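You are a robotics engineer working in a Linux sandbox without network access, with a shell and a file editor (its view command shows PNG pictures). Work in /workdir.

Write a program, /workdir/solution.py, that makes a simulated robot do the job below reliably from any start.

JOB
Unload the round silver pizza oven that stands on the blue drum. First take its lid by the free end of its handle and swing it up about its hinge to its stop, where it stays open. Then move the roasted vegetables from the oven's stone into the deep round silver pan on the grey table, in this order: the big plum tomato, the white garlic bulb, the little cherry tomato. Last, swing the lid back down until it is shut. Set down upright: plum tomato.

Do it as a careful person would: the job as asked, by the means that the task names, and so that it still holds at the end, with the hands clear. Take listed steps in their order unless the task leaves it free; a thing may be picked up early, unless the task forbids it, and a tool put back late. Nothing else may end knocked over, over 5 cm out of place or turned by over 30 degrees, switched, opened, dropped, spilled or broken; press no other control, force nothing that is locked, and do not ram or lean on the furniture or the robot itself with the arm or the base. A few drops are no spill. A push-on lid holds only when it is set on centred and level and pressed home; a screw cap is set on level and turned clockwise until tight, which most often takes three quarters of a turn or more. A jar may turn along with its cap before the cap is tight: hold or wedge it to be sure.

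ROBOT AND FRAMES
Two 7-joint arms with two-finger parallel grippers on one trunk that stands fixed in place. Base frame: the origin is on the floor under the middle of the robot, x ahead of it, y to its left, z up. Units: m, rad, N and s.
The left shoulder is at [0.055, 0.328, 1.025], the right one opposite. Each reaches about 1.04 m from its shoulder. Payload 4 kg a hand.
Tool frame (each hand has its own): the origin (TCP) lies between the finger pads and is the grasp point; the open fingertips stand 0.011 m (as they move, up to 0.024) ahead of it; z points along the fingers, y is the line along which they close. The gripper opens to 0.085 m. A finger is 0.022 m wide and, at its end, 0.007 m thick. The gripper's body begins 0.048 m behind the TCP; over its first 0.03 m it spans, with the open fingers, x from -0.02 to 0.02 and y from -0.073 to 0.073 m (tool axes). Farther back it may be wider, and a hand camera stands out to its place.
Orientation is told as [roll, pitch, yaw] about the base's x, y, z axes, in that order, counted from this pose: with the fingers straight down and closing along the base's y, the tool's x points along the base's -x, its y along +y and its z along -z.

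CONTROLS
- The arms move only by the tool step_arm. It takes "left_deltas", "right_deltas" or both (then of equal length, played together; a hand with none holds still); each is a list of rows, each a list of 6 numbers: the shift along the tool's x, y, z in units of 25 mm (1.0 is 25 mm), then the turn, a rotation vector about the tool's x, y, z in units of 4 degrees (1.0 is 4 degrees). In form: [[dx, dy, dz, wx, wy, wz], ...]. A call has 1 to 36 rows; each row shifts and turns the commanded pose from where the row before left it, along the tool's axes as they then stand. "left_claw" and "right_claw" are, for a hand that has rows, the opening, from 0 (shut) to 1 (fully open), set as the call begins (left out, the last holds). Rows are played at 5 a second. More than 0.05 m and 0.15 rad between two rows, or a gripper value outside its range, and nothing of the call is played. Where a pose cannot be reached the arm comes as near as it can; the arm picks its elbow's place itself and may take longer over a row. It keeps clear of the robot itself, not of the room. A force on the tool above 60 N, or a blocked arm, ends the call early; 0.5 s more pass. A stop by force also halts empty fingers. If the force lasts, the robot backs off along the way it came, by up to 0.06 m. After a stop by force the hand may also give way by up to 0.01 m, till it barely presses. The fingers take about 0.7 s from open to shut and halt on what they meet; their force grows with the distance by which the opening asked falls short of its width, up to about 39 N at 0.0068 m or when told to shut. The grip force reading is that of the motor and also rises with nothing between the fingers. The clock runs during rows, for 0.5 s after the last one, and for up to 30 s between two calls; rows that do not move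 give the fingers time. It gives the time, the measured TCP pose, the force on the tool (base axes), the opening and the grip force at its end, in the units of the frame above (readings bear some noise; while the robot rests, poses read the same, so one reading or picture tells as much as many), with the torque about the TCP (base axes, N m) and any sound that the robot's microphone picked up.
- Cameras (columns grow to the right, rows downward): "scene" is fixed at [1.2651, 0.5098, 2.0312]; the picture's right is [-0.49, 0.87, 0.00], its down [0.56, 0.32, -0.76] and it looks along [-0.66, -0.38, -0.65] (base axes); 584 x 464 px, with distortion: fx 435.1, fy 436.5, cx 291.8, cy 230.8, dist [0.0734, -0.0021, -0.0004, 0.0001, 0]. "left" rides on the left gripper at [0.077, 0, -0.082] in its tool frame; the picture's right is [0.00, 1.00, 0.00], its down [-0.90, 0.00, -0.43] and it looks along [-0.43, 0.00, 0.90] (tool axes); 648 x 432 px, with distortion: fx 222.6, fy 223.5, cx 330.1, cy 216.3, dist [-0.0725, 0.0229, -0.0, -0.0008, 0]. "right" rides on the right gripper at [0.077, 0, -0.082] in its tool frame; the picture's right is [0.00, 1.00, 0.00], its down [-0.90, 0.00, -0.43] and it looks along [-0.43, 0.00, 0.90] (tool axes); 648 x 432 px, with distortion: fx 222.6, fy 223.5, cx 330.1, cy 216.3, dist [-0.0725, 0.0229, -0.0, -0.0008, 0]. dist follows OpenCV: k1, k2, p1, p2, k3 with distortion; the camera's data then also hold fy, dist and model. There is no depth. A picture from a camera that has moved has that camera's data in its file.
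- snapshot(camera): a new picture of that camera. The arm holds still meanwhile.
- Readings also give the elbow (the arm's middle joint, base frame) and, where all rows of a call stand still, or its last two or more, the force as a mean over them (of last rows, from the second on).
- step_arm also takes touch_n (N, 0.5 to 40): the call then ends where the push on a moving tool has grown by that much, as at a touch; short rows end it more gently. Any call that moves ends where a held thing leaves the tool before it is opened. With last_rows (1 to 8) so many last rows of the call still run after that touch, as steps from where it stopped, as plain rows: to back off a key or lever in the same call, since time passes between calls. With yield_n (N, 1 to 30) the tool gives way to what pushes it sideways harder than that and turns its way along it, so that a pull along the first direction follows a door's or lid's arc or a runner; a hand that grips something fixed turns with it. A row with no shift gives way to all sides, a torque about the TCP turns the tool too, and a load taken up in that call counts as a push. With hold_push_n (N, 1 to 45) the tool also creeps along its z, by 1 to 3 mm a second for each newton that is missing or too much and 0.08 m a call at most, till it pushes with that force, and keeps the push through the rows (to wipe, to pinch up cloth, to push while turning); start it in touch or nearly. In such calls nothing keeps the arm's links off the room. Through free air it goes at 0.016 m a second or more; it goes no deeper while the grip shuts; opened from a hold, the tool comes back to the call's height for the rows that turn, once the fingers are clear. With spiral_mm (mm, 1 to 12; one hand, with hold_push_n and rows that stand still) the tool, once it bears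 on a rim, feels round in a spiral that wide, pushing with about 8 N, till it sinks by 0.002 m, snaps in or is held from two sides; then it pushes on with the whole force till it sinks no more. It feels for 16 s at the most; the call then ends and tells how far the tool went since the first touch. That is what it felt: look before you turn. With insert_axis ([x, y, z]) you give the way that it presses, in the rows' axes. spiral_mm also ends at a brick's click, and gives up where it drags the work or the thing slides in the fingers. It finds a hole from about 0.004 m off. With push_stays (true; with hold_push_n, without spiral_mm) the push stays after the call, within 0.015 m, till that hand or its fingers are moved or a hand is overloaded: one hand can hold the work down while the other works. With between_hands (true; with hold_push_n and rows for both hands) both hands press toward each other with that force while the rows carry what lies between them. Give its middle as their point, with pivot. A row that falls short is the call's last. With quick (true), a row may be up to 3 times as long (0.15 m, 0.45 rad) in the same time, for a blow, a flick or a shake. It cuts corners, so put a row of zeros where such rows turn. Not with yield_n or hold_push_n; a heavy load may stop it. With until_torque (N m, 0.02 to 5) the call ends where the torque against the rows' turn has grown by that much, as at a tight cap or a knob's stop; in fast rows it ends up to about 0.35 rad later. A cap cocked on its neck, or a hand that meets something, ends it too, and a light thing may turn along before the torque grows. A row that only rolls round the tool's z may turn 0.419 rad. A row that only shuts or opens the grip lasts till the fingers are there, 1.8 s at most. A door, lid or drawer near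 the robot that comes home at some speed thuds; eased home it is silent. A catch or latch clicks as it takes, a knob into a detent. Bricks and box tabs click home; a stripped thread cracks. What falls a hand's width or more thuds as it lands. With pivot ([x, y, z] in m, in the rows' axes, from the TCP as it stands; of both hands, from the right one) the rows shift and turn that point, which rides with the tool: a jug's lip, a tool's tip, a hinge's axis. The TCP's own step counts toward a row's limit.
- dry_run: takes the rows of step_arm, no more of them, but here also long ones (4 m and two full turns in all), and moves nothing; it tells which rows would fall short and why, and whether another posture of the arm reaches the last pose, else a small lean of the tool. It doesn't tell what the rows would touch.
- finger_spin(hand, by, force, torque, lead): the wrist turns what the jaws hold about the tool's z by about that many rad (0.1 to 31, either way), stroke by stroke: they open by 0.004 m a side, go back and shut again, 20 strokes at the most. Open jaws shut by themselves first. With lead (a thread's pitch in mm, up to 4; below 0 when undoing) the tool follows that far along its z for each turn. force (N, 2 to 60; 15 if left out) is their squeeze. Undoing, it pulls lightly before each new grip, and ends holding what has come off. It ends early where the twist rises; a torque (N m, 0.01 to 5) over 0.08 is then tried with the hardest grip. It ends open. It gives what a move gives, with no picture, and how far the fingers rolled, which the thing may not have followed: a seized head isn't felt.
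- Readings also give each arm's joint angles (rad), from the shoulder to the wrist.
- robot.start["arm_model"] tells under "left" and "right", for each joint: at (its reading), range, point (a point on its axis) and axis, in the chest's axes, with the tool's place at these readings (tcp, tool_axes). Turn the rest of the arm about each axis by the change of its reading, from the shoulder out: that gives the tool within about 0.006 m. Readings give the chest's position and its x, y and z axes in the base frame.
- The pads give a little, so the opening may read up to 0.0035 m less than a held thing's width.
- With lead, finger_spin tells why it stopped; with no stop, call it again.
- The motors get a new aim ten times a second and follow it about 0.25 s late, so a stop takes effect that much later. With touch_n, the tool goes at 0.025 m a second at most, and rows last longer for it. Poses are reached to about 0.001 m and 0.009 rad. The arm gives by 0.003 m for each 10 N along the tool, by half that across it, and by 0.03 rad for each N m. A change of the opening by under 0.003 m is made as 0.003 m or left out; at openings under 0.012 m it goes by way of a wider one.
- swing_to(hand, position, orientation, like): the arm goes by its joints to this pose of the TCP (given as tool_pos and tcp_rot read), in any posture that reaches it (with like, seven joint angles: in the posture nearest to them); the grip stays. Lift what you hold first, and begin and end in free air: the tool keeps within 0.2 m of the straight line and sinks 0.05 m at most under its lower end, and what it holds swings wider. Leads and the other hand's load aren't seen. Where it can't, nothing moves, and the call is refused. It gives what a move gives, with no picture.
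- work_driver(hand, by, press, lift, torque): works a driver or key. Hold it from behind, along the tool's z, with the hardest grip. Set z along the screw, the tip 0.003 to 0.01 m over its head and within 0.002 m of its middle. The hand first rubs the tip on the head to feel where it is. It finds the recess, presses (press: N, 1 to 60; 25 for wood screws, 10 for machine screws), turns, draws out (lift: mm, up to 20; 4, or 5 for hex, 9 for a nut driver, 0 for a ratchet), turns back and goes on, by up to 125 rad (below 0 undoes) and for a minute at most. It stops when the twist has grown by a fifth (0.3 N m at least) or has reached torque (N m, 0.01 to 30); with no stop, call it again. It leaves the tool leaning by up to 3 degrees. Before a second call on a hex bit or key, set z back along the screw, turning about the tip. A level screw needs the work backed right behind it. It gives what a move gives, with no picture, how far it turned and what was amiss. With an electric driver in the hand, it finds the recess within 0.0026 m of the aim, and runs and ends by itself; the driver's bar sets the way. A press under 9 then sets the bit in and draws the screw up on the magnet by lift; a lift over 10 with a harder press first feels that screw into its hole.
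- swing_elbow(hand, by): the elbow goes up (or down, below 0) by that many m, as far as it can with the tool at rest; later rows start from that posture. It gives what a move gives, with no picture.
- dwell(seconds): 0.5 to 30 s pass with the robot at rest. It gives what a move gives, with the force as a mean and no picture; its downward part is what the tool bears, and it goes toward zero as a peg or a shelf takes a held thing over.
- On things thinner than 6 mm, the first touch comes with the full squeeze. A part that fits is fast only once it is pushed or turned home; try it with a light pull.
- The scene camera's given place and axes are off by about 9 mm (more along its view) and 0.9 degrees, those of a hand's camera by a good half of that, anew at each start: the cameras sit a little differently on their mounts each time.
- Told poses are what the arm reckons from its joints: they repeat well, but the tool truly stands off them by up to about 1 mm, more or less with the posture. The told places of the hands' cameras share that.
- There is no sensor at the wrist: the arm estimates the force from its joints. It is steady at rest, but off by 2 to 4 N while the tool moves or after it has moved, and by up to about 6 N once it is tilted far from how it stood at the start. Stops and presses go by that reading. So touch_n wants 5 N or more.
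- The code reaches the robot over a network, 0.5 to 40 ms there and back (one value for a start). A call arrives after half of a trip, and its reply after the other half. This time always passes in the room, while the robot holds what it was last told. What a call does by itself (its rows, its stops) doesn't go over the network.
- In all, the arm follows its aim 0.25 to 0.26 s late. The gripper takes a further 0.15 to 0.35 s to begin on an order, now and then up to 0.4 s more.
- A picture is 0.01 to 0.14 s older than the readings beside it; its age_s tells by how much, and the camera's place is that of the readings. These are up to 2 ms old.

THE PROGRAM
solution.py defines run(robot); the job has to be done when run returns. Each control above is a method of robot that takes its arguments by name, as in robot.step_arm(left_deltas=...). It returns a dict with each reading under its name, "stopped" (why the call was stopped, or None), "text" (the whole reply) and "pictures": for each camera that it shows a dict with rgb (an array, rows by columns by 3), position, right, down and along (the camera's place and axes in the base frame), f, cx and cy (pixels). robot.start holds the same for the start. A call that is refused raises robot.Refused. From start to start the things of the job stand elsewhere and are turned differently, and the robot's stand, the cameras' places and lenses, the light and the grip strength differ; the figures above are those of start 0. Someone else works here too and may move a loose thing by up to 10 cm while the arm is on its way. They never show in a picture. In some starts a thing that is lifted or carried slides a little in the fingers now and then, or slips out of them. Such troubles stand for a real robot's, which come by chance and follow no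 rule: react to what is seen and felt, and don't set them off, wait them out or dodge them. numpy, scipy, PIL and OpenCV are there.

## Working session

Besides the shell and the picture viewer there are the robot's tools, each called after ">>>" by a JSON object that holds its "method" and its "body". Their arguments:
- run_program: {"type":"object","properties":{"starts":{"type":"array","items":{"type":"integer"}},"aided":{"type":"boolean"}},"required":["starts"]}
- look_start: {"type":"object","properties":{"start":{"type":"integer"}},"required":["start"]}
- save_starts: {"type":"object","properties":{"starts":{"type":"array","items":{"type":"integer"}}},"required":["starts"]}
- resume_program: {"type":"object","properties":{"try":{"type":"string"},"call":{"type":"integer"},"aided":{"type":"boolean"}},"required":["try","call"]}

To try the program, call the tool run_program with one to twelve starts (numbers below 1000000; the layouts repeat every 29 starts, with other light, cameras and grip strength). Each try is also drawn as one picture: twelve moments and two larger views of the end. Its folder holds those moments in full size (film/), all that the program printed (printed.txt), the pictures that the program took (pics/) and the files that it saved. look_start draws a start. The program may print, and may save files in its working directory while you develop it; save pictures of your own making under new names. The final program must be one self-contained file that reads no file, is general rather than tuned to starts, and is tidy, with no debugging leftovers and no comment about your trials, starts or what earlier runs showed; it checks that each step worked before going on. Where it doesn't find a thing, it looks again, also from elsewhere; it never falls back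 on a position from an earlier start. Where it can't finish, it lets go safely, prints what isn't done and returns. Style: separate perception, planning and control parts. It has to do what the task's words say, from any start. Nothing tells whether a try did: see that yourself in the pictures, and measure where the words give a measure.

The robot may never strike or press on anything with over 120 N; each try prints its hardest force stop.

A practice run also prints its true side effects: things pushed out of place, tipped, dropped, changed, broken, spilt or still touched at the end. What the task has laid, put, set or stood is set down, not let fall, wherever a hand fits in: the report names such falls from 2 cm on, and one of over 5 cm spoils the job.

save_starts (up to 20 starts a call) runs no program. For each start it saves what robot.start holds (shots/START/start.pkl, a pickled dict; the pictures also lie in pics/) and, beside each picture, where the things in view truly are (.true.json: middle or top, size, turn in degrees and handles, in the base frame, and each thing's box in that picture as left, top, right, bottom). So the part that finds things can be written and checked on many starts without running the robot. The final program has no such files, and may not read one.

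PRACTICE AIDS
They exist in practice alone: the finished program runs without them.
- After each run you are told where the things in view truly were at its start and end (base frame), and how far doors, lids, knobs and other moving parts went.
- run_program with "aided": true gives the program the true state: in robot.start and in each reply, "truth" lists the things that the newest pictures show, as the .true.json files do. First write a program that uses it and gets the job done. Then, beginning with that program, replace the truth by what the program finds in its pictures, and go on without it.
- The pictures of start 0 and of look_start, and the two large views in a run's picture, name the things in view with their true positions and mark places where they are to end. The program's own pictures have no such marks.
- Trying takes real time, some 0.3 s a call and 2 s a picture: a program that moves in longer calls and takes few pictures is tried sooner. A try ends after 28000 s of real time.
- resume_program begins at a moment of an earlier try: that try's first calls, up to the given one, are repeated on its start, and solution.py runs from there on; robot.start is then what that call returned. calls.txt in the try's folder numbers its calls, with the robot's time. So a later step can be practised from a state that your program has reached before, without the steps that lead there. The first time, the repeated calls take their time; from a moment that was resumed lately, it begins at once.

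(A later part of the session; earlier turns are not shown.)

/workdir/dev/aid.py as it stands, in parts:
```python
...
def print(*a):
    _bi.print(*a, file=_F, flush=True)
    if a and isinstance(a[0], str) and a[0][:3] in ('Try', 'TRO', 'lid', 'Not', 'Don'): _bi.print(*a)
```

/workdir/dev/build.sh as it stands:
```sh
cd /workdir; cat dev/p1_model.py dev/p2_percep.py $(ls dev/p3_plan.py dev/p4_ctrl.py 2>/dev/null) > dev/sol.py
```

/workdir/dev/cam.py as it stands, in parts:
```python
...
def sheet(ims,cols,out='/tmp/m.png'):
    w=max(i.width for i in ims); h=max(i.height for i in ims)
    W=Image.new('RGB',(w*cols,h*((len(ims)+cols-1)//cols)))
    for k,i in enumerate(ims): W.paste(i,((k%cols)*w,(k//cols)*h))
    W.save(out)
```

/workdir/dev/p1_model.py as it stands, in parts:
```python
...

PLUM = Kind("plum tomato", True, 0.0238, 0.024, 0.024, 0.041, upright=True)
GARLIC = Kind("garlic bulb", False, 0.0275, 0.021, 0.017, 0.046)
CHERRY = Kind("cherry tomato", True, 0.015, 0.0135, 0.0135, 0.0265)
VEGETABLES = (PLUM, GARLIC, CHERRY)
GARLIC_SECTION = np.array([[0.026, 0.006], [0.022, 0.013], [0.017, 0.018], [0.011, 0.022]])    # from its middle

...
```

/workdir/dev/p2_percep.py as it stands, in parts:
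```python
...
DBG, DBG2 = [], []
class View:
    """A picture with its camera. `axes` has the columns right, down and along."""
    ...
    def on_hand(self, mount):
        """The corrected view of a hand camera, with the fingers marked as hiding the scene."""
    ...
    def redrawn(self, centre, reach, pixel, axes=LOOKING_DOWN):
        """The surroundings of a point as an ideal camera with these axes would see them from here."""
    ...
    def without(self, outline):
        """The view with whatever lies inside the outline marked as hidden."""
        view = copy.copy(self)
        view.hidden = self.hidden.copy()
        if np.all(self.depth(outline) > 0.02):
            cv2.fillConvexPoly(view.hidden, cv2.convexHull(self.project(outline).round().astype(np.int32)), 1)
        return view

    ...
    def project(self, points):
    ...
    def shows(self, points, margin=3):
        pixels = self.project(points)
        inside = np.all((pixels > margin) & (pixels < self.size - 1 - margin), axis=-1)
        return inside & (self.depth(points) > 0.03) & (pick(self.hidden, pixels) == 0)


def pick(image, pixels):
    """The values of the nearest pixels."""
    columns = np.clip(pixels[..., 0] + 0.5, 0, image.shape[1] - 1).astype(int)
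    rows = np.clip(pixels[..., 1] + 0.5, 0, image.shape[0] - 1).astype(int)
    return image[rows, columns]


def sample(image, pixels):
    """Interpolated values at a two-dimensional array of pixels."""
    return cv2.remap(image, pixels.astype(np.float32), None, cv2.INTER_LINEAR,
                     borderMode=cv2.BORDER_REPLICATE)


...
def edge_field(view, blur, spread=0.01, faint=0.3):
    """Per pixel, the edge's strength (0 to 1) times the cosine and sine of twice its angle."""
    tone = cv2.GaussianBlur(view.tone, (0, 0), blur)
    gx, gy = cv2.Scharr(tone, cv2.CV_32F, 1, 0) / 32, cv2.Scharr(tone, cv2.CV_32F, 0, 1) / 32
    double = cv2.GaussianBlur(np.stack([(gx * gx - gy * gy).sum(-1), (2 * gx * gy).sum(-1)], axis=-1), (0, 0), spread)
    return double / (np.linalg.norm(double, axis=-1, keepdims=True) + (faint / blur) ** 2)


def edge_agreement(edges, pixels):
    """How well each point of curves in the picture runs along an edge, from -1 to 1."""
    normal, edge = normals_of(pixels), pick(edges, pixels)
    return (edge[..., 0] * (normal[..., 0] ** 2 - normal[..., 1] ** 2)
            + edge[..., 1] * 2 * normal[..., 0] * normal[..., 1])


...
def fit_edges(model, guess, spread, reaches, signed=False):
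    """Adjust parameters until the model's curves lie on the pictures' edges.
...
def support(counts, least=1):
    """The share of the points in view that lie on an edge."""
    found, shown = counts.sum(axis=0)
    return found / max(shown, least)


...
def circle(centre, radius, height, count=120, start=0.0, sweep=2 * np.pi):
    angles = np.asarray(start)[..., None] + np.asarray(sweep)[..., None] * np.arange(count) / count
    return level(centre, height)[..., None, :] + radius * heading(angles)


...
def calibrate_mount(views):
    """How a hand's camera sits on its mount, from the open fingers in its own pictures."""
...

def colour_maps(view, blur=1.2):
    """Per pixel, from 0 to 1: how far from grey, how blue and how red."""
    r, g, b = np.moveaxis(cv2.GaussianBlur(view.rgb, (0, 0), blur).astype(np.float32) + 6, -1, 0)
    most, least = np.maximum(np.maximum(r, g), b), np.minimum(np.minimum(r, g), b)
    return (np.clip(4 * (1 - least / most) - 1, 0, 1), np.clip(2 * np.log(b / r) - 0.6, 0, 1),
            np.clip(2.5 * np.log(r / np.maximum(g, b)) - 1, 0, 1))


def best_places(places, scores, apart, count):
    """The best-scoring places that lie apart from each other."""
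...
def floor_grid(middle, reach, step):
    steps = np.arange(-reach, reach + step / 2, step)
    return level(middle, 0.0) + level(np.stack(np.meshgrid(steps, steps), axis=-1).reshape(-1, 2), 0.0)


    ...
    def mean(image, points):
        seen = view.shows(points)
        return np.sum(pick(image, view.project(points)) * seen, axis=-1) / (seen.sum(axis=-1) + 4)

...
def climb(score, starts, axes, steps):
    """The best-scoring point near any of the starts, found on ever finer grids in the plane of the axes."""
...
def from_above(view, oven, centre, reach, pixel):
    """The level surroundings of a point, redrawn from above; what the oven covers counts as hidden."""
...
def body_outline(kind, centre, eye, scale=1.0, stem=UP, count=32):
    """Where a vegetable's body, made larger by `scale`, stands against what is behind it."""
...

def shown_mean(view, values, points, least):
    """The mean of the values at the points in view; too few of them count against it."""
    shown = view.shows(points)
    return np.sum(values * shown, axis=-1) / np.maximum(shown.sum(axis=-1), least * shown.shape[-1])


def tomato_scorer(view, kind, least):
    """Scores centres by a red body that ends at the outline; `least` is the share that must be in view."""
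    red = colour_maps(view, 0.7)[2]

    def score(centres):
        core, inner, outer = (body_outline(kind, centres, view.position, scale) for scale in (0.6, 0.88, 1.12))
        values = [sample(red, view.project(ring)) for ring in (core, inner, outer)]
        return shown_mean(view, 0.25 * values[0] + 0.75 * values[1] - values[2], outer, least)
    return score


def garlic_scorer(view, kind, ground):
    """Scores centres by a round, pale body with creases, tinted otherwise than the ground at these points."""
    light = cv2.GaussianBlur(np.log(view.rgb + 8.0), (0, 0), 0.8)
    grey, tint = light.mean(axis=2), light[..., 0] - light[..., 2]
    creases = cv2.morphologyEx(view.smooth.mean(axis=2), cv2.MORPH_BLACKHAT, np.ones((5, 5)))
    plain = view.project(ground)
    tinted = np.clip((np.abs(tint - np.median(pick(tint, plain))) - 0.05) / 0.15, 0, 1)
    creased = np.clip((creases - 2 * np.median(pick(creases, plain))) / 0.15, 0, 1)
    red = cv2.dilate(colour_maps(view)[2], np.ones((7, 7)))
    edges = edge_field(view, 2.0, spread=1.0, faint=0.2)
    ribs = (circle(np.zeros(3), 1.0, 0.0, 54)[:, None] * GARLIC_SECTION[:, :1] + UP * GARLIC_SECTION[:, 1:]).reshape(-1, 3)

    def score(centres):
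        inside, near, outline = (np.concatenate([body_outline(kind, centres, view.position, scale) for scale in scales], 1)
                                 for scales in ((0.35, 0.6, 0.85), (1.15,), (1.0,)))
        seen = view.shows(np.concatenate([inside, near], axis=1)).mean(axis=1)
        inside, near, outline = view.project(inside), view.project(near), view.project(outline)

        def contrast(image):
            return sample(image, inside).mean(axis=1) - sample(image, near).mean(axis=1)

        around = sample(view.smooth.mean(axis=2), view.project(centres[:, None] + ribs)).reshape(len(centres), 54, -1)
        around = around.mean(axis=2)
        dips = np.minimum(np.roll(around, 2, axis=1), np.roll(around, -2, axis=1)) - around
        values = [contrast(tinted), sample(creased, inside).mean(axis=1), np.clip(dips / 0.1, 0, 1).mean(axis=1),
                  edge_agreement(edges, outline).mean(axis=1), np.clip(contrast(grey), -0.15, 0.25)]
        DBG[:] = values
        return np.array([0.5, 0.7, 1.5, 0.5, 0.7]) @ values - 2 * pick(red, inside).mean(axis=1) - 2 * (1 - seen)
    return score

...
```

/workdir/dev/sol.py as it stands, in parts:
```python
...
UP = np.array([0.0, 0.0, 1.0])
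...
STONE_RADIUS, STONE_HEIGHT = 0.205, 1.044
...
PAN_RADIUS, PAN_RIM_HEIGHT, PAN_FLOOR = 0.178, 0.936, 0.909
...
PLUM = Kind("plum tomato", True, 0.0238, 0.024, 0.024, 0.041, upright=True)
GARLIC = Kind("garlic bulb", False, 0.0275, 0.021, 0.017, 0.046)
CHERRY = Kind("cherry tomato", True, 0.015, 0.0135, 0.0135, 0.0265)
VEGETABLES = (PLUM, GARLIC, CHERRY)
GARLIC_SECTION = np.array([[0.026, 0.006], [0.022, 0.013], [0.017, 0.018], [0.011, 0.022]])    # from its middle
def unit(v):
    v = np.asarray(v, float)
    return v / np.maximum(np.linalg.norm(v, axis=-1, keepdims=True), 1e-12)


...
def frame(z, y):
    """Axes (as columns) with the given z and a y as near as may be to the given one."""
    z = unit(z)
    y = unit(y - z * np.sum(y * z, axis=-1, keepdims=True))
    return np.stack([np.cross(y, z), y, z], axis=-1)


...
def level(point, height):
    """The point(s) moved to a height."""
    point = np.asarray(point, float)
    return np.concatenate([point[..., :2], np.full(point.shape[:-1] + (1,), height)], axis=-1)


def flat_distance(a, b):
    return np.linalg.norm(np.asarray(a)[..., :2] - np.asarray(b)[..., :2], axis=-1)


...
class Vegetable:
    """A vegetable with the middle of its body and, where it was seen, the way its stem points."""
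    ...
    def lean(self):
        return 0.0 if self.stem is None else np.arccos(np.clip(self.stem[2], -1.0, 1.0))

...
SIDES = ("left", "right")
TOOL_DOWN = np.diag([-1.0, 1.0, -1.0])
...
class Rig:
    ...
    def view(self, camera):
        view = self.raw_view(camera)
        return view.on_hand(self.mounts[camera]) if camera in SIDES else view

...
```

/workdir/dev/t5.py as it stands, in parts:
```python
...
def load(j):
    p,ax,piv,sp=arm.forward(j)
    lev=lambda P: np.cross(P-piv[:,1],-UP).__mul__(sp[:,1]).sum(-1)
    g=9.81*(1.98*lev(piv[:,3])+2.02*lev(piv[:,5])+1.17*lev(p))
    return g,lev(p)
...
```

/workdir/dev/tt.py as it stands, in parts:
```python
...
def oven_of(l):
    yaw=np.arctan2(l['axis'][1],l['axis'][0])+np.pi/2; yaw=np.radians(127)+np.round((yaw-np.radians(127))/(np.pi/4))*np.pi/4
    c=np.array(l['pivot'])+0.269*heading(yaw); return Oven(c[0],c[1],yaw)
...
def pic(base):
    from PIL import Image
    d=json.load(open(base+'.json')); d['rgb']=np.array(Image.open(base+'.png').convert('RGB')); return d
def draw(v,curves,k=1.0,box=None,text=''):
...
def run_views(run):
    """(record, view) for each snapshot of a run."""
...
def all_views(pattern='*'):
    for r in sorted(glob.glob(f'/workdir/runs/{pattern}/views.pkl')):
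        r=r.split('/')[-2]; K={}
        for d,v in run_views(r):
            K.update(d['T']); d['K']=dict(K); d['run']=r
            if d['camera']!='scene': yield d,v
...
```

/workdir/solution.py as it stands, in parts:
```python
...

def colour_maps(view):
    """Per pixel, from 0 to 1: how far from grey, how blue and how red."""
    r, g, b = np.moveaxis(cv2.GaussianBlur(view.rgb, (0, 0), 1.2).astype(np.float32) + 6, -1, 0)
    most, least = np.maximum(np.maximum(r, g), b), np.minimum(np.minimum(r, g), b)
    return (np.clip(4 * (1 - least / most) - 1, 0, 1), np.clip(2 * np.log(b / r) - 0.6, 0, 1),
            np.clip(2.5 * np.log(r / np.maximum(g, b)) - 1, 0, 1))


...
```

```bash
cd /workdir/dev; python3 - <<'E'
s=open('p2_percep.py').read()
i=s.index('def shown_mean')
s=s[:i]+'''def tomato_scorer(view, kind, least):
    """Scores centres by a red body that ends at the outline; `least` is the share that must be in view."""
    red = cv2.morphologyEx(colour_maps(view, 0.7)[2], cv2.MORPH_CLOSE,
                           cv2.getStructuringElement(cv2.MORPH_ELLIPSE, (7, 7)))

    def score(centres):
        rings = [body_outline(kind, centres, view.position, scale) for scale in (0.6, 0.88, 1.12)]
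        core, inner, outer = (sample(red, view.project(ring)) for ring in rings)
        shown = view.shows(rings[2])
        return (np.sum((0.25 * core + 0.75 * inner - outer) * shown, axis=1)
                / np.maximum(shown.sum(axis=1), least * shown.shape[1]))
    return score


def garlic_scorer(view, kind, least):
    """Scores centres by a round, pale body with creases that is tinted otherwise than its ground."""
    light, tone = cv2.GaussianBlur(np.log(view.rgb + 8.0), (0, 0), 0.8), view.smooth.mean(axis=2)
    grey, tint = light.mean(axis=2), light[..., 0] - light[..., 2]
    creases = cv2.morphologyEx(tone, cv2.MORPH_BLACKHAT, np.ones((5, 5)))
    plain = view.hidden == 0
    tinted = np.clip((np.abs(tint - np.median(tint[plain])) - 0.05) / 0.15, 0, 1)
    creased = np.clip((creases - 2 * np.median(creases[plain])) / 0.15, 0, 1)
    red = cv2.dilate(colour_maps(view)[2], np.ones((7, 7)))
    edges = edge_field(view, 2.0, spread=1.0, faint=0.2)
    meridians = circle(np.zeros(3), 1.0, 0.0, 54)[:, None] * GARLIC_SECTION[:, :1] + UP * GARLIC_SECTION[:, 1:]

    def score(centres):
        *rings, outline, near = (body_outline(kind, centres, view.position, scale)
                                 for scale in (0.35, 0.6, 0.85, 1.0, 1.15))
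        seen = view.shows(np.concatenate([*rings, near], axis=1)).mean(axis=1)
        inside, outline, near = (view.project(ring) for ring in (np.concatenate(rings, axis=1), outline, near))

        def contrast(image):
            return sample(image, inside).mean(axis=1) - sample(image, near).mean(axis=1)

        around = np.mean([sample(tone, view.project(centres[:, None] + ring)) for ring in meridians.swapaxes(0, 1)], 0)
        dips = np.minimum(np.roll(around, 2, axis=1), np.roll(around, -2, axis=1)) - around
        return (1.9 * np.clip(dips / 0.1, 0, 1).mean(axis=1) + 0.45 * sample(creased, inside).mean(axis=1)
                + 0.35 * edge_agreement(edges, outline).mean(axis=1)
                + 0.45 * contrast(tinted) + 0.2 * np.clip(contrast(grey), -0.15, 0.25)
                - 2 * pick(red, inside).mean(axis=1) - 2 * np.maximum(least - seen, 0.0))
    return score


def scorer_for(view, kind, least):
    return (tomato_scorer if kind.red else garlic_scorer)(view, kind, least)


def find_on_ground(above, kind, ground, radius):
    """The score and the centre of the likeliest vegetable of a kind on a round, level ground."""
    centres = level(floor_grid(ground, radius, kind.radius / 4), ground[2] + kind.waist)
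    centres = centres[(flat_distance(centres, ground) < radius - kind.radius / 2) & above.shows(centres)]
    if len(centres) < 20:
        return -np.inf, None
    score = scorer_for(above, kind, 0.9)
    starts = [centre for centre, _ in best_places(centres, score(centres), kind.radius / 2, 6)]
    return climb(score, starts, np.eye(3), (kind.radius / 14, 0.0005))


def with_stem(view, kind, centre):
    """The vegetable at this centre, with the way that its green stalk points if it has to stand upright."""
    if not kind.upright:
        return Vegetable(kind, centre)
    ways = unit(np.random.default_rng(0).normal(size=(6000, 3)))
    skin = centre + kind.half_height * ways
    visible = view.shows(skin) & (np.sum(unit(view.position - skin) * ways, axis=1) > 0.15)
    red, green, blue = pick(view.smooth ** 2, view.project(skin)).T
    leafy = visible & (green > 0.95 * red) & (green > 1.15 * blue)
    DBG[:] = leafy.sum(), np.mean(visible[ways[:, 2] > 0.93])
    if leafy.sum() >= 25:
        return Vegetable(kind, centre, unit(np.median(ways[leafy], axis=0)))
    if np.mean(visible[ways[:, 2] > 0.93]) > 0.6:
        return Vegetable(kind, centre, -unit(ways[visible].mean(axis=0)))
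    return Vegetable(kind, centre)


def find_vegetables(view, oven, grounds, kinds):
    """The vegetables that the view shows on the grounds, which are given as (middle, radius)."""
    aboves = []
    for ground, radius in grounds:
        above = from_above(view, oven, ground + 0.02 * UP, radius + 0.04, 0.0012)
        if view.position[2] > ground[2] + 0.06:
            aboves.append((above, ground, radius))
    found = {}
    for kind in sorted(kinds, key=lambda kind: (not kind.red, -kind.radius)):
        score, centre = max((find_on_ground(above, kind, ground, radius) for above, ground, radius in aboves),
                            key=lambda result: result[0], default=(-np.inf, None))
        DBG2.append((kind, score, centre))
        if score > 0.6:
            found[kind] = with_stem(view, kind, centre)
            outline = body_outline(kind, centre, view.position, 1.15)
            aboves = [(above.without(outline), ground, radius) for above, ground, radius in aboves]
    return found


def find_held(view, kind, pose, offset):
    """The vegetable between the fingers; `offset` is where it is thought to be, in the tool frame."""
    expected = pose[0] + pose[1] @ offset
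    close = view.redrawn(expected, 0.07, 0.0012, frame(expected - view.position, view.axes[:, 1]))
    likeness = scorer_for(close, kind, 0.5)

    def score(centres):
        return likeness(centres) - 6 * np.linalg.norm(centres - expected, axis=1)

    between = pose[1][:, [0, 2, 1]]
    centres = expected + floor_grid(np.zeros(3), 0.021, 0.003) @ between.T
    fit, centre = climb(score, centres[np.argsort(-score(centres))[:3]], between, (0.001, 0.0004))
    DBG2.append((kind, fit, centre))
    return with_stem(view, kind, centre if fit > 0.4 else expected)
'''
open('p2_percep.py','w').write(s)
E
sh build.sh
cat > t8.py <<'E'
from tt import *
import sol
R=[]; t0=time.time(); ims=[]
for d,v in all_views(sys.argv[1] if len(sys.argv)>1 else '01*'):
    K=d['K']
    if not all(k in K for k in('pizza oven lid','deep pizza pan')) or K['pizza oven lid']['now']<50: continue
    if d['stack'][3] not in ('look_at','pick_up','inspect','set_down'): continue
    o=oven_of(K['pizza oven lid']); C={}; held=None; side=d['camera']
    pose=(np.array(d[side+'_tool_pos']),Rotation.from_euler('xyz',d[side+'_tcp_rot']).as_matrix()@TOOL_DOWN)
    for k in VEGETABLES:
        if k.name in K:
            C[k]=np.array(K[k.name]['centre'])-[0,0,.0085*(k is GARLIC)]
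            if k.name in d['T'] and np.linalg.norm(C[k]-pose[0])<.03 and d[side+'_grasp_force']>1:
                held=k; off=(C[k]-pose[0])@pose[1]; off[1]=0; sol.DBG2[:]=[]
                h=find_held(v,k,pose,off+np.array([0,0,.006])@pose[1])
                R.append(dict(run=d['run'],n=d['n'],st='held',k='held '+k.name,s=sol.DBG2[0][1],e=(h.centre-C[k]),vis=1,dist=0,lean=np.degrees(h.lean()),dbg=list(sol.DBG) if k.upright else ''))
                v=v.without(body_outline(k,h.centre,v.position,1.2))
    G=((level(o.centre,STONE_HEIGHT),STONE_RADIUS),(level(K['deep pizza pan']['centre'],PAN_FLOOR),.164))
    sol.DBG2[:]=[]; F=find_vegetables(v,o,G,[k for k in VEGETABLES if k is not held])
    for k,s,c in list(sol.DBG2):
        there=k in C
        vis=from_above(v,o,C[k],.06,.002).shows(body_outline(k,C[k],v.position)).mean() if there and v.position[2]>C[k][2]+.04 else 0
        if k in F and k.upright: with_stem(v,k,c)
        R.append(dict(run=d['run'],n=d['n'],st=d['stack'][3],k=k.name,s=s,c=c,e=(c-C[k]) if there and c is not None else None,vis=vis,dist=np.linalg.norm(v.position-C[k]) if there else 0,lean=np.degrees(F[k].lean()) if k in F else 0,dbg=list(sol.DBG) if k.upright else ''))
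pickle.dump(R,open('/tmp/R8.pkl','wb')); print(time.time()-t0)
E
cat > t9.py <<'E'
from tt import *
R=pickle.load(open('/tmp/R8.pkl','rb'))
f=lambda x:print('  ',x['run'],x['n'],x['st'],'s %.2f vis %.2f dist %.2f lean %.0f'%(x['s'],x['vis'],x['dist'],x['lean']),None if x['e'] is None else (x['e']*1000).round(1),np.round(x['dbg'],2) if x['dbg'] else '')
for k in VEGETABLES:
    X=[x for x in R if x['k']==k.name]; good=lambda x:x['e'] is not None and np.linalg.norm(x['e'])<.008
    V=[x for x in X if x['vis']>.95]; E=[np.linalg.norm(x['e'][:2])*1000 for x in V if good(x)]
    print(k.name,len(V),len(E),np.percentile(E,[50,90,100]),'scores',np.percentile([x['s'] for x in V],[0,10,50]))
    print(' weakest visible'); [f(x) for x in sorted(V,key=lambda x:x['s'] if good(x) else -9)[:3]]
    print(' strongest bad'); [f(x) for x in sorted([x for x in X if not good(x)],key=lambda x:-x['s'])[:4]]
    H=[x for x in R if x['k']=='held '+k.name]; E=np.array([x['e'] for x in H])*1000
    print(' held',len(H),'mean',E.mean(0),'sd',E.std(0),'score',np.percentile([x['s'] for x in H],[0,10,50])); [f(x) for x in sorted(H,key=lambda x:-abs(x['e'][2]))[:3]]
    if k.upright: print(' lean',np.percentile([x['lean'] for x in X+H if x['s']>.6],[50,90])); [f(x) for x in sorted(X+H,key=lambda x:-x['lean'])[:5]]
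E
python3 t8.py; python3 t9.py
```

```text
60.11605477333069
plum tomato 54 54 [2.009 3.925 5.238] scores [0.651 0.798 0.946]
 weakest visible
   019_start32 101 pick_up s 0.65 vis 1.00 dist 0.45 lean 5 [-3.2 -0.5  0. ] [32.  1.]
   015_start9 92 set_down s 0.68 vis 1.00 dist 0.22 lean 4 [2.2 0.3 0. ] [62.  1.]
   015_start1 94 pick_up s 0.77 vis 1.00 dist 0.45 lean 5 [0.7 2.4 0. ] [37.  1.]
 strongest bad
   015_start26 74 pick_up s 0.26 vis 0.44 dist 0.52 lean 0 [-350.5 -408.4  135. ] [77.  1.]
   015_start26 81 set_down s 0.26 vis 0.34 dist 0.51 lean 0 [-350.  -408.5  135. ] [77.  1.]
   015_start9 77 pick_up s 0.25 vis 0.00 dist 0.59 lean 0 [ 253.3 -290.2  135. ] [79.  1.]
   015_start9 96 pick_up s 0.25 vis 0.22 dist 0.49 lean 0 [ 270.5 -298.2  135. ] [62.  1.]
 held 19 mean [ 1.39   0.299 -3.327] sd [1.036 1.37  3.461] score [0.697 0.82  0.868]
   015_start1 54 held s 0.90 vis 1.00 dist 0.00 lean 10 [ 2.2  1.5 -8.5] [135.   1.]
   019_start32 72 held s 0.87 vis 1.00 dist 0.00 lean 7 [ 1.3 -0.7 -8.2] [111.   1.]
   015_start9 59 held s 0.87 vis 1.00 dist 0.00 lean 10 [ 2.4  0.3 -8. ] [125.   1.]
 lean [4.358 9.14 ]
   015_start0 44 look_at s 0.86 vis 1.00 dist 0.38 lean 128 [2.5 4.3 0. ] [5. 1.]
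   015_start7 43 look_at s 0.90 vis 0.97 dist 0.57 lean 11 [-5.1 -1.   0. ] [28.    0.97]
   015_start26 62 held s 0.70 vis 1.00 dist 0.00 lean 10 [ 1.5  0.1 -3. ] [126.   1.]
   015_start9 59 held s 0.87 vis 1.00 dist 0.00 lean 10 [ 2.4  0.3 -8. ] [125.   1.]
   015_start0 53 held s 0.94 vis 1.00 dist 0.00 lean 10 [ 3.3  3.2 -0.8] [114.   1.]
garlic bulb 39 36 [2.589 4.376 6.796] scores [0.697 0.787 1.058]
 weakest visible
   015_start0 93 set_down s 0.79 vis 1.00 dist 0.33 lean 0 [ 5.1  6.4 -0.5] 
   019_start32 64 pick_up s 1.08 vis 1.00 dist 0.24 lean 0 [-5.8 -6.2 -0.5] 
   019_start4 97 inspect s 0.84 vis 1.00 dist 0.21 lean 0 [ 8.  -1.3 -0.5] 
 strongest bad
   019_start32 64 pick_up s 1.08 vis 1.00 dist 0.24 lean 0 [-5.8 -6.2 -0.5] 
   019_start4 97 inspect s 0.84 vis 1.00 dist 0.21 lean 0 [ 8.  -1.3 -0.5] 
   019_start32 101 pick_up s 0.83 vis 0.78 dist 0.54 lean 0 [-9.   8.6 -0.5] 
   015_start0 93 set_down s 0.79 vis 1.00 dist 0.33 lean 0 [ 5.1  6.4 -0.5] 
 held 19 mean [ 1.534 -0.112 -0.696] sd [2.08  1.597 4.614] score [0.738 0.803 0.906]
   015_start7 80 held s 0.81 vis 1.00 dist 0.00 lean 0 [ 2.7 -2.  -8.7] 
   015_start0 72 held s 1.02 vis 1.00 dist 0.00 lean 0 [ 3.9 -0.5 -7. ] 
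   015_start26 85 held s 0.74 vis 1.00 dist 0.00 lean 0 [ 3.3 -1.1 -6.8] 
cherry tomato 35 35 [1.839 2.957 5.513] scores [0.467 0.696 0.83 ]
 weakest visible
   019_start4 104 look_at s 0.47 vis 1.00 dist 0.32 lean 0 [ 0.6 -2.1 -0.5] 
   019_start32 118 look_at s 0.59 vis 1.00 dist 0.30 lean 0 [-1.7 -0.7 -0.5] 
   015_start9 110 set_down s 0.67 vis 1.00 dist 0.20 lean 0 [ 0.6  0.  -0.5] 
 strongest bad
   015_start0 65 pick_up s 0.43 vis 0.00 dist 0.21 lean 0 [  39.8  548.7 -135.5] 
   015_start0 80 set_down s 0.42 vis 0.00 dist 0.45 lean 0 [  38.3  536.4 -135.5] 
   019_start4 70 pick_up s 0.41 vis 0.00 dist 0.23 lean 0 [-233.5  446.3 -135.5] 
   019_start32 93 inspect s 0.40 vis 0.00 dist 0.42 lean 0 [ 149.5 -278.6 -135.5] 
 held 19 mean [-0.29  -0.03  -6.229] sd [1.392 1.479 4.081] score [0.59  0.613 0.703]
   015_start9 104 held s 0.73 vis 1.00 dist 0.00 lean 0 [  1.    1.2 -13.7] 
   019_start32 109 held s 0.59 vis 1.00 dist 0.00 lean 0 [  0.1   0.7 -13.3] 
   019_start32 111 held s 0.68 vis 1.00 dist 0.00 lean 0 [  0.8  -1.5 -12.2] 
```

```bash
cd /workdir/dev; cat > t.py <<'E'
from tt import *
from PIL import Image
rows=[[],[]]
want={('019_start4',104):CHERRY,('019_start32',118):CHERRY,('015_start9',110):CHERRY,('015_start9',92):PLUM,('019_start32',101):PLUM,('015_start0',44):PLUM,('015_start9',104):CHERRY,('019_start32',109):CHERRY}
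med=[]
for d,v in all_views('01*'):
    if d['stack'][4]=='locate' and 'pizza oven lid' in d['K']:
        a=v.redrawn(level(oven_of(d['K']['pizza oven lid']).centre,STONE_HEIGHT),.13,.002); x=a.rgb[a.hidden==0]+6; q=np.log(x[:,0]/x[:,1:].max(1)); med.append(np.percentile(q,[50,95]).round(2).tolist())
    if (d['run'],d['n']) not in want: continue
    k=want[d['run'],d['n']]
    c=np.array(d['K'][k.name]['centre']); a=v.redrawn(c,k.radius*1.8,.0012); rgb=a.rgb; 
    x=cv2.GaussianBlur(rgb,(0,0),.7)+6; q=np.log(x[...,0]/x[...,1:].max(-1)); a.rgb=rgb.astype(np.uint8)
    rows[0].append(draw(a,[(body_outline(k,c,a.position),'lime')],236/a.size[0]))
    rows[1].append(Image.fromarray(cv2.applyColorMap(np.clip(q*255,0,255).astype(np.uint8),cv2.COLORMAP_JET)[...,::-1]).resize((236,236),Image.NEAREST))
print(med); sheet(sum(rows,[]),8)
E
python3 t.py
```

```text
[[0.17, 0.2], [0.06, 0.55], [0.12, 0.17], [0.09, 0.1], [0.11, 0.17], [0.11, 0.17], [0.13, 0.15]]
```

View /tmp/m.png

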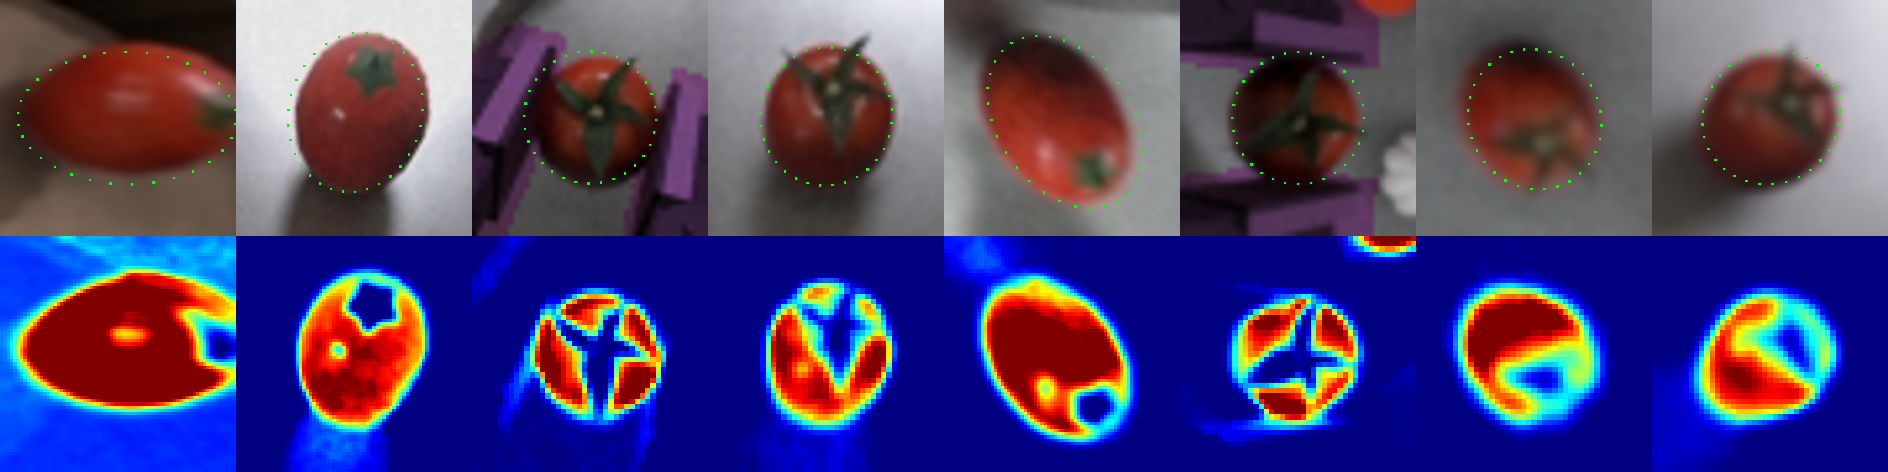

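```bash
cd /workdir/dev; python3 - <<'E'
s=open('p2_percep.py').read()
s=s.replace('''def colour_maps(view, blur=1.2):
    """Per pixel, from 0 to 1: how far from grey, how blue and how red."""
    r, g, b = np.moveaxis(cv2.GaussianBlur(view.rgb, (0, 0), blur)''','''def colour_maps(view):
    """Per pixel, from 0 to 1: how far from grey, how blue and how red."""
    r, g, b = np.moveaxis(cv2.GaussianBlur(view.rgb, (0, 0), 1.2)''')
s=s.replace('''    red = cv2.morphologyEx(colour_maps(view, 0.7)[2], cv2.MORPH_CLOSE,
                           cv2.getStructuringElement(cv2.MORPH_ELLIPSE, (7, 7)))
''','''    red = np.clip(7 * np.log(view.smooth[..., 0] / view.smooth[..., 1:].max(axis=2)) - 0.9, 0, 1)
    red = cv2.morphologyEx(red, cv2.MORPH_CLOSE, cv2.getStructuringElement(cv2.MORPH_ELLIPSE, (7, 7)))
''')
s=s.replace('''> 0.15)
    red, green, blue''','''> 0.25)
    red, green, blue''').replace('(green > 0.95 * red)','(green > 0.9 * red)').replace('leafy.sum() >= 25','leafy.sum() >= 15').replace('''    if np.mean(visible[ways[:, 2] > 0.93]) > 0.6:''','''    if unit(view.position - centre)[2] > 0.65 and np.mean(visible[ways[:, 2] > 0.93]) > 0.8:''')
s=s.replace('''    DBG2.append((kind, fit, centre))
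    return with_stem(view, kind, centre if fit > 0.4 else expected)
''','''    if fit < 0.4:
        return with_stem(view, kind, expected)

    def model(shift):
        return [(view, body_outline(kind, centre + between @ shift, view.position, count=96))]

    shift, counts = fit_edges(model, np.zeros(3), [0.003, 0.003, 0.001], (4, 3, 2))
    DBG2.append((kind, support(counts), centre))
    return with_stem(view, kind, centre + between @ shift)
''')
open('p2_percep.py','w').write(s)
E
sh build.sh; python3 t8.py; python3 t9.py | grep -v "^   0.*dist 0.[1-9]"
cat > t.py <<'E'
from tt import *
import sol
D=[]
for d,v in all_views('01*'):
    t=d['T'].get('garlic bulb')
    if t and round(t['centre'][2],3) in(1.07,.935):
        c=np.array(t['centre'])-[0,0,.0085]
        if v.position[2]<c[2]+.04: continue
        a=v.redrawn(c,.09,.0012)
        if a.shows(body_outline(GARLIC,c,v.position)).all(): D.append((a,c))
S0=sol.GARLIC_SECTION.copy()
for hh,dz in((.021,0),(.021,.003),(.021,-.003),(.023,0),(.023,.003),(.025,.003)):
  for up in (0,.003):
    sol.GARLIC_SECTION[:]=S0+[0,dz]; k=replace(GARLIC,half_height=hh); E=[]
    for a,c in D:
        s,p=climb(garlic_scorer(a,k,.9),[c+up*UP],np.eye(3),(.003,.001,.0005)); w=unit(level(c-a.position,0)); E.append([s,(p-c)@w*1000,flat_distance(p,c)*1000])
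    E=np.array(E); print(hh,dz,up,len(E),'score',E[:,0].mean().round(2),E[:,0].min().round(2),'along',E[:,1].mean().round(1),'err',np.percentile(E[:,2],[50,90,100]).round(1))
E
python3 t.py
```

```text
63.19148278236389
plum tomato 54 54 [1.929 3.642 6.341] scores [0.632 0.92  0.961]
 weakest visible
 strongest bad
 held 19 mean [ 0.104 -0.615 -1.634] sd [1.032 1.394 2.276] score [0.46  0.782 0.961]
   019_start32 74 held s 0.95 vis 1.00 dist 0.00 lean 2 [-1.  -2.1 -5.4] [107.   1.]
   015_start0 53 held s 0.46 vis 1.00 dist 0.00 lean 6 [3.1 2.  4.9] [93.  1.]
   015_start9 57 held s 1.00 vis 1.00 dist 0.00 lean 4 [ 0.2 -0.9 -4. ] [114.   1.]
 lean [3.702 5.705]
garlic bulb 39 36 [2.589 4.376 6.796] scores [0.697 0.787 1.058]
 weakest visible
 strongest bad
 held 19 mean [ 0.815 -0.556 -2.737] sd [1.384 1.299 5.115] score [0.297 0.355 0.435]
   015_start0 72 held s 0.30 vis 1.00 dist 0.00 lean 0 [  2.7  -0.4 -11.2] 
   019_start4 77 held s 0.48 vis 1.00 dist 0.00 lean 0 [ -0.2   1.6 -10.4] 
   015_start7 80 held s 0.32 vis 1.00 dist 0.00 lean 0 [  1.4  -1.9 -10.4] 
cherry tomato 35 35 [1.878 3.237 6.82 ] scores [0.663 0.734 0.887]
 weakest visible
 strongest bad
 held 19 mean [-0.204 -0.586 -2.701] sd [1.067 1.516 2.417] score [0.804 0.87  0.943]
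   019_start4 97 held s 0.98 vis 1.00 dist 0.00 lean 0 [-1.2 -1.6 -5.8] 
   019_start4 95 held s 0.98 vis 1.00 dist 0.00 lean 0 [-1.7 -1.7 -5.7] 
   015_start7 95 held s 0.89 vis 1.00 dist 0.00 lean 0 [-2.4 -2.8 -5.3] 
0.021 0 0 45 score 1.06 0.67 along -2.8 err [ 2.8  8.5 11.2]
0.021 0 0.003 45 score 1.05 0.67 along -4.7 err [ 4.5 10.  13.7]
0.021 0.003 0 45 score 1.05 0.67 along -3.8 err [ 3.8  9.  11.4]
0.021 0.003 0.003 45 score 1.04 0.67 along -5.8 err [ 6.7 10.4 13.7]
0.021 -0.003 0 45 score 1.05 0.6 along -1.0 err [ 2.9  6.  10.4]
0.021 -0.003 0.003 45 score 1.05 0.66 along -3.4 err [ 3.2  9.2 13.8]
0.023 0 0 45 score 1.05 0.67 along -3.2 err [ 3.   8.4 13.3]
0.023 0 0.003 45 score 1.05 0.67 along -5.2 err [ 4.7 11.8 13.7]
0.023 0.003 0 45 score 1.05 0.67 along -4.3 err [ 4.5  9.1 10.5]
0.023 0.003 0.003 45 score 1.05 0.66 along -5.8 err [ 5.8 10.4 13.7]
0.025 0.003 0 45 score 1.05 0.64 along -4.3 err [ 4.1  9.5 11.4]
0.025 0.003 0.003 45 score 1.04 0.65 along -5.9 err [ 5.8 11.7 13.7]
```

```bash
cd /workdir/dev; sed -i 's/for hh,dz in.*/for hh,dz in((.021,0),(.021,-.003),(.019,0),(.019,-.003),(.019,-.005)):/; s/for up in (0,.003)/for up in (0,-.003)/; s/if v.position\[2\]<c\[2\]+.04: continue/if unit(v.position-c)[2]<.5: continue/' t.py; python3 t.py
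```

```text
0.021 0 0 43 score 1.07 0.67 along -2.6 err [ 2.7  8.  11.2]
0.021 0 -0.003 43 score 1.07 0.64 along -0.6 err [ 2.5  5.  10.1]
0.021 -0.003 0 43 score 1.06 0.6 along -1.0 err [ 2.8  5.6 10.4]
0.021 -0.003 -0.003 43 score 1.07 0.65 along 1.0 err [2.9 5.5 9. ]
0.019 0 0 43 score 1.07 0.67 along -1.9 err [ 2.9  5.8 11.5]
0.019 0 -0.003 43 score 1.07 0.64 along -0.2 err [ 2.5  4.9 10.1]
0.019 -0.003 0 43 score 1.06 0.6 along -0.9 err [ 2.5  5.  10.1]
0.019 -0.003 -0.003 43 score 1.07 0.65 along 1.2 err [2.9 5.7 9. ]
0.019 -0.005 0 43 score 1.06 0.65 along 0.1 err [2.5 4.8 9.7]
0.019 -0.005 -0.003 43 score 1.05 0.64 along 1.9 err [2.8 7.3 9. ]
```

```bash
cd /workdir/dev; python3 - <<'E'
s=open('p1_model.py').read()
s=s.replace('True, 0.0238, 0.024, 0.024,','True, 0.0235, 0.024, 0.024,').replace('False, 0.0275, 0.021, 0.017,','False, 0.0275, 0.019, 0.017,').replace('True, 0.015, 0.0135, 0.0135,','True, 0.0148, 0.0135, 0.0135,')
s=s.replace('[[0.026, 0.006], [0.022, 0.013], [0.017, 0.018], [0.011, 0.022]]','[[0.026, 0.002], [0.022, 0.009], [0.017, 0.014], [0.011, 0.018]]')
open('p1_model.py','w').write(s)
E
sh build.sh; cat > t.py <<'E'
from tt import *
from PIL import Image
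for r in ['015_start0','015_start1','015_start26','015_start7','015_start9','019_start32','019_start4']:
    L=[d for d,v in run_views(r)]
    def raw(d):
        p=dict(d['picture']); p['rgb']=np.array(Image.open(d['file']).convert('RGB')); return View(p,d[d['camera']+'_finger_gap'])
    for side in SIDES:
        M=[d for d in L if d['camera']==side]; O=[raw(d) for d in M if d[side+'_finger_gap']>.0845]
        if len(M)<8: continue
        s0=View(pic(f'/workdir/runs/{r}/pics/000_{side}'))
        for name,views in (('start',[s0]),('three',[s0]+O[:2]),('five',[s0]+O[:4])):
            m,fit=calibrate_mount(views); E=[]
            for d in M:
                v=raw(d).on_hand(m)
                for k in (PLUM,CHERRY):
                    t=d['T'].get(k.name)
                    if t and min(abs(t['centre'][2]-k.waist-h) for h in(STONE_HEIGHT,PAN_FLOOR))<.002:
                        c=np.array(t['centre']); w=v.position-c
                        if unit(w)[2]<.6 or np.linalg.norm(w)>.3: continue
                        a=v.redrawn(c,.05,.0012)
                        if a.shows(body_outline(k,c,v.position,1.12)).all(): E.append(flat_distance(climb(tomato_scorer(a,k,.9),[c],np.eye(3),(.002,.0005))[1],c)*1000)
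            print(r,side,name,(m*1000).round(1),round(fit,2),len(E),np.round([np.mean(E),np.max(E)],1))
E
python3 t.py
```

```text
015_start0 right start [ 2.9  4.2  6.8 -0.6 -7.1  4.4] 0.96 6 [2.4 2.9]
015_start0 right three [ 2.9  4.1  6.8 -2.4 -6.7  4.4] 0.8 6 [2.3 2.9]
015_start0 right five [ 3.2  4.2  6.8 -1.8 -8.3  5.7] 0.84 6 [2.4 2.9]
015_start1 right start [ 5.5  2.   3.8  8.5 -2.   8.3] 1.0 5 [1.4 2. ]
015_start1 right three [ 5.3  2.   3.7  8.2 -0.4  6.9] 0.78 5 [1.4 2. ]
015_start1 right five [5.1 2.  3.7 9.  0.6 6.5] 0.83 5 [1.3 1.6]
015_start26 right start [  3.3  -3.8  -0.  -10.8   3.5  -1. ] 1.0 10 [2.2 3.5]
015_start26 right three [  3.2  -3.7  -0.1 -10.4   3.7  -1.1] 0.84 10 [2.2 3.5]
015_start26 right five [ 3.2 -3.7 -0.1 -9.8  3.8 -0.9] 0.87 10 [2.1 3.5]
015_start7 right start [ 2.   3.8  3.   3.5  4.9 11.8] 0.89 8 [2.5 4.3]
015_start7 right three [ 1.9  3.7  2.9  2.3  5.6 10.9] 0.7 8 [2.6 4.3]
015_start7 right five [1.7 3.6 3.  1.4 6.5 9.9] 0.77 8 [2.6 4.3]
015_start9 left start [ 1.1 -0.   4.3  2.5 -5.5 -5.3] 0.95 3 [1.6 2.2]
015_start9 left three [ 1.1 -0.1  4.3  1.3 -6.  -5.3] 0.97 3 [1.9 2.2]
015_start9 left five [ 1.1 -0.1  4.3  1.5 -5.7 -5.3] 0.96 3 [1.9 2.2]
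015_start9 right start [ 4.  -1.  -1.2 15.8 -8.7  3.5] 0.92 7 [1.7 4. ]
015_start9 right three [ 4.  -1.2 -1.1 11.8 -9.   3. ] 0.91 7 [1.2 1.5]
015_start9 right five [ 4.  -1.2 -1.1 11.8 -9.   3. ] 0.91 7 [1.2 1.5]
019_start32 right start [-5.8 -1.3 -3.3 -1.9  7.  -6.1] 0.94 9 [1.8 2.2]
019_start32 right three [-6.4 -1.2 -3.4 -0.8 10.7 -8.2] 0.92 10 [1.8 2.2]
019_start32 right five [-6.3 -1.2 -3.4 -0.7 10.2 -8.5] 0.86 10 [1.8 2.2]
019_start4 right start [ 3.4 -0.6  1.3  3.9 -5.7  3.4] 0.99 8 [0.9 3. ]
019_start4 right three [ 3.3 -0.6  1.3  4.8 -4.9  2.4] 0.76 8 [0.8 1.5]
019_start4 right five [ 3.2 -0.5  1.3  6.  -4.4  2.1] 0.82 8 [0.8 1.5]
```

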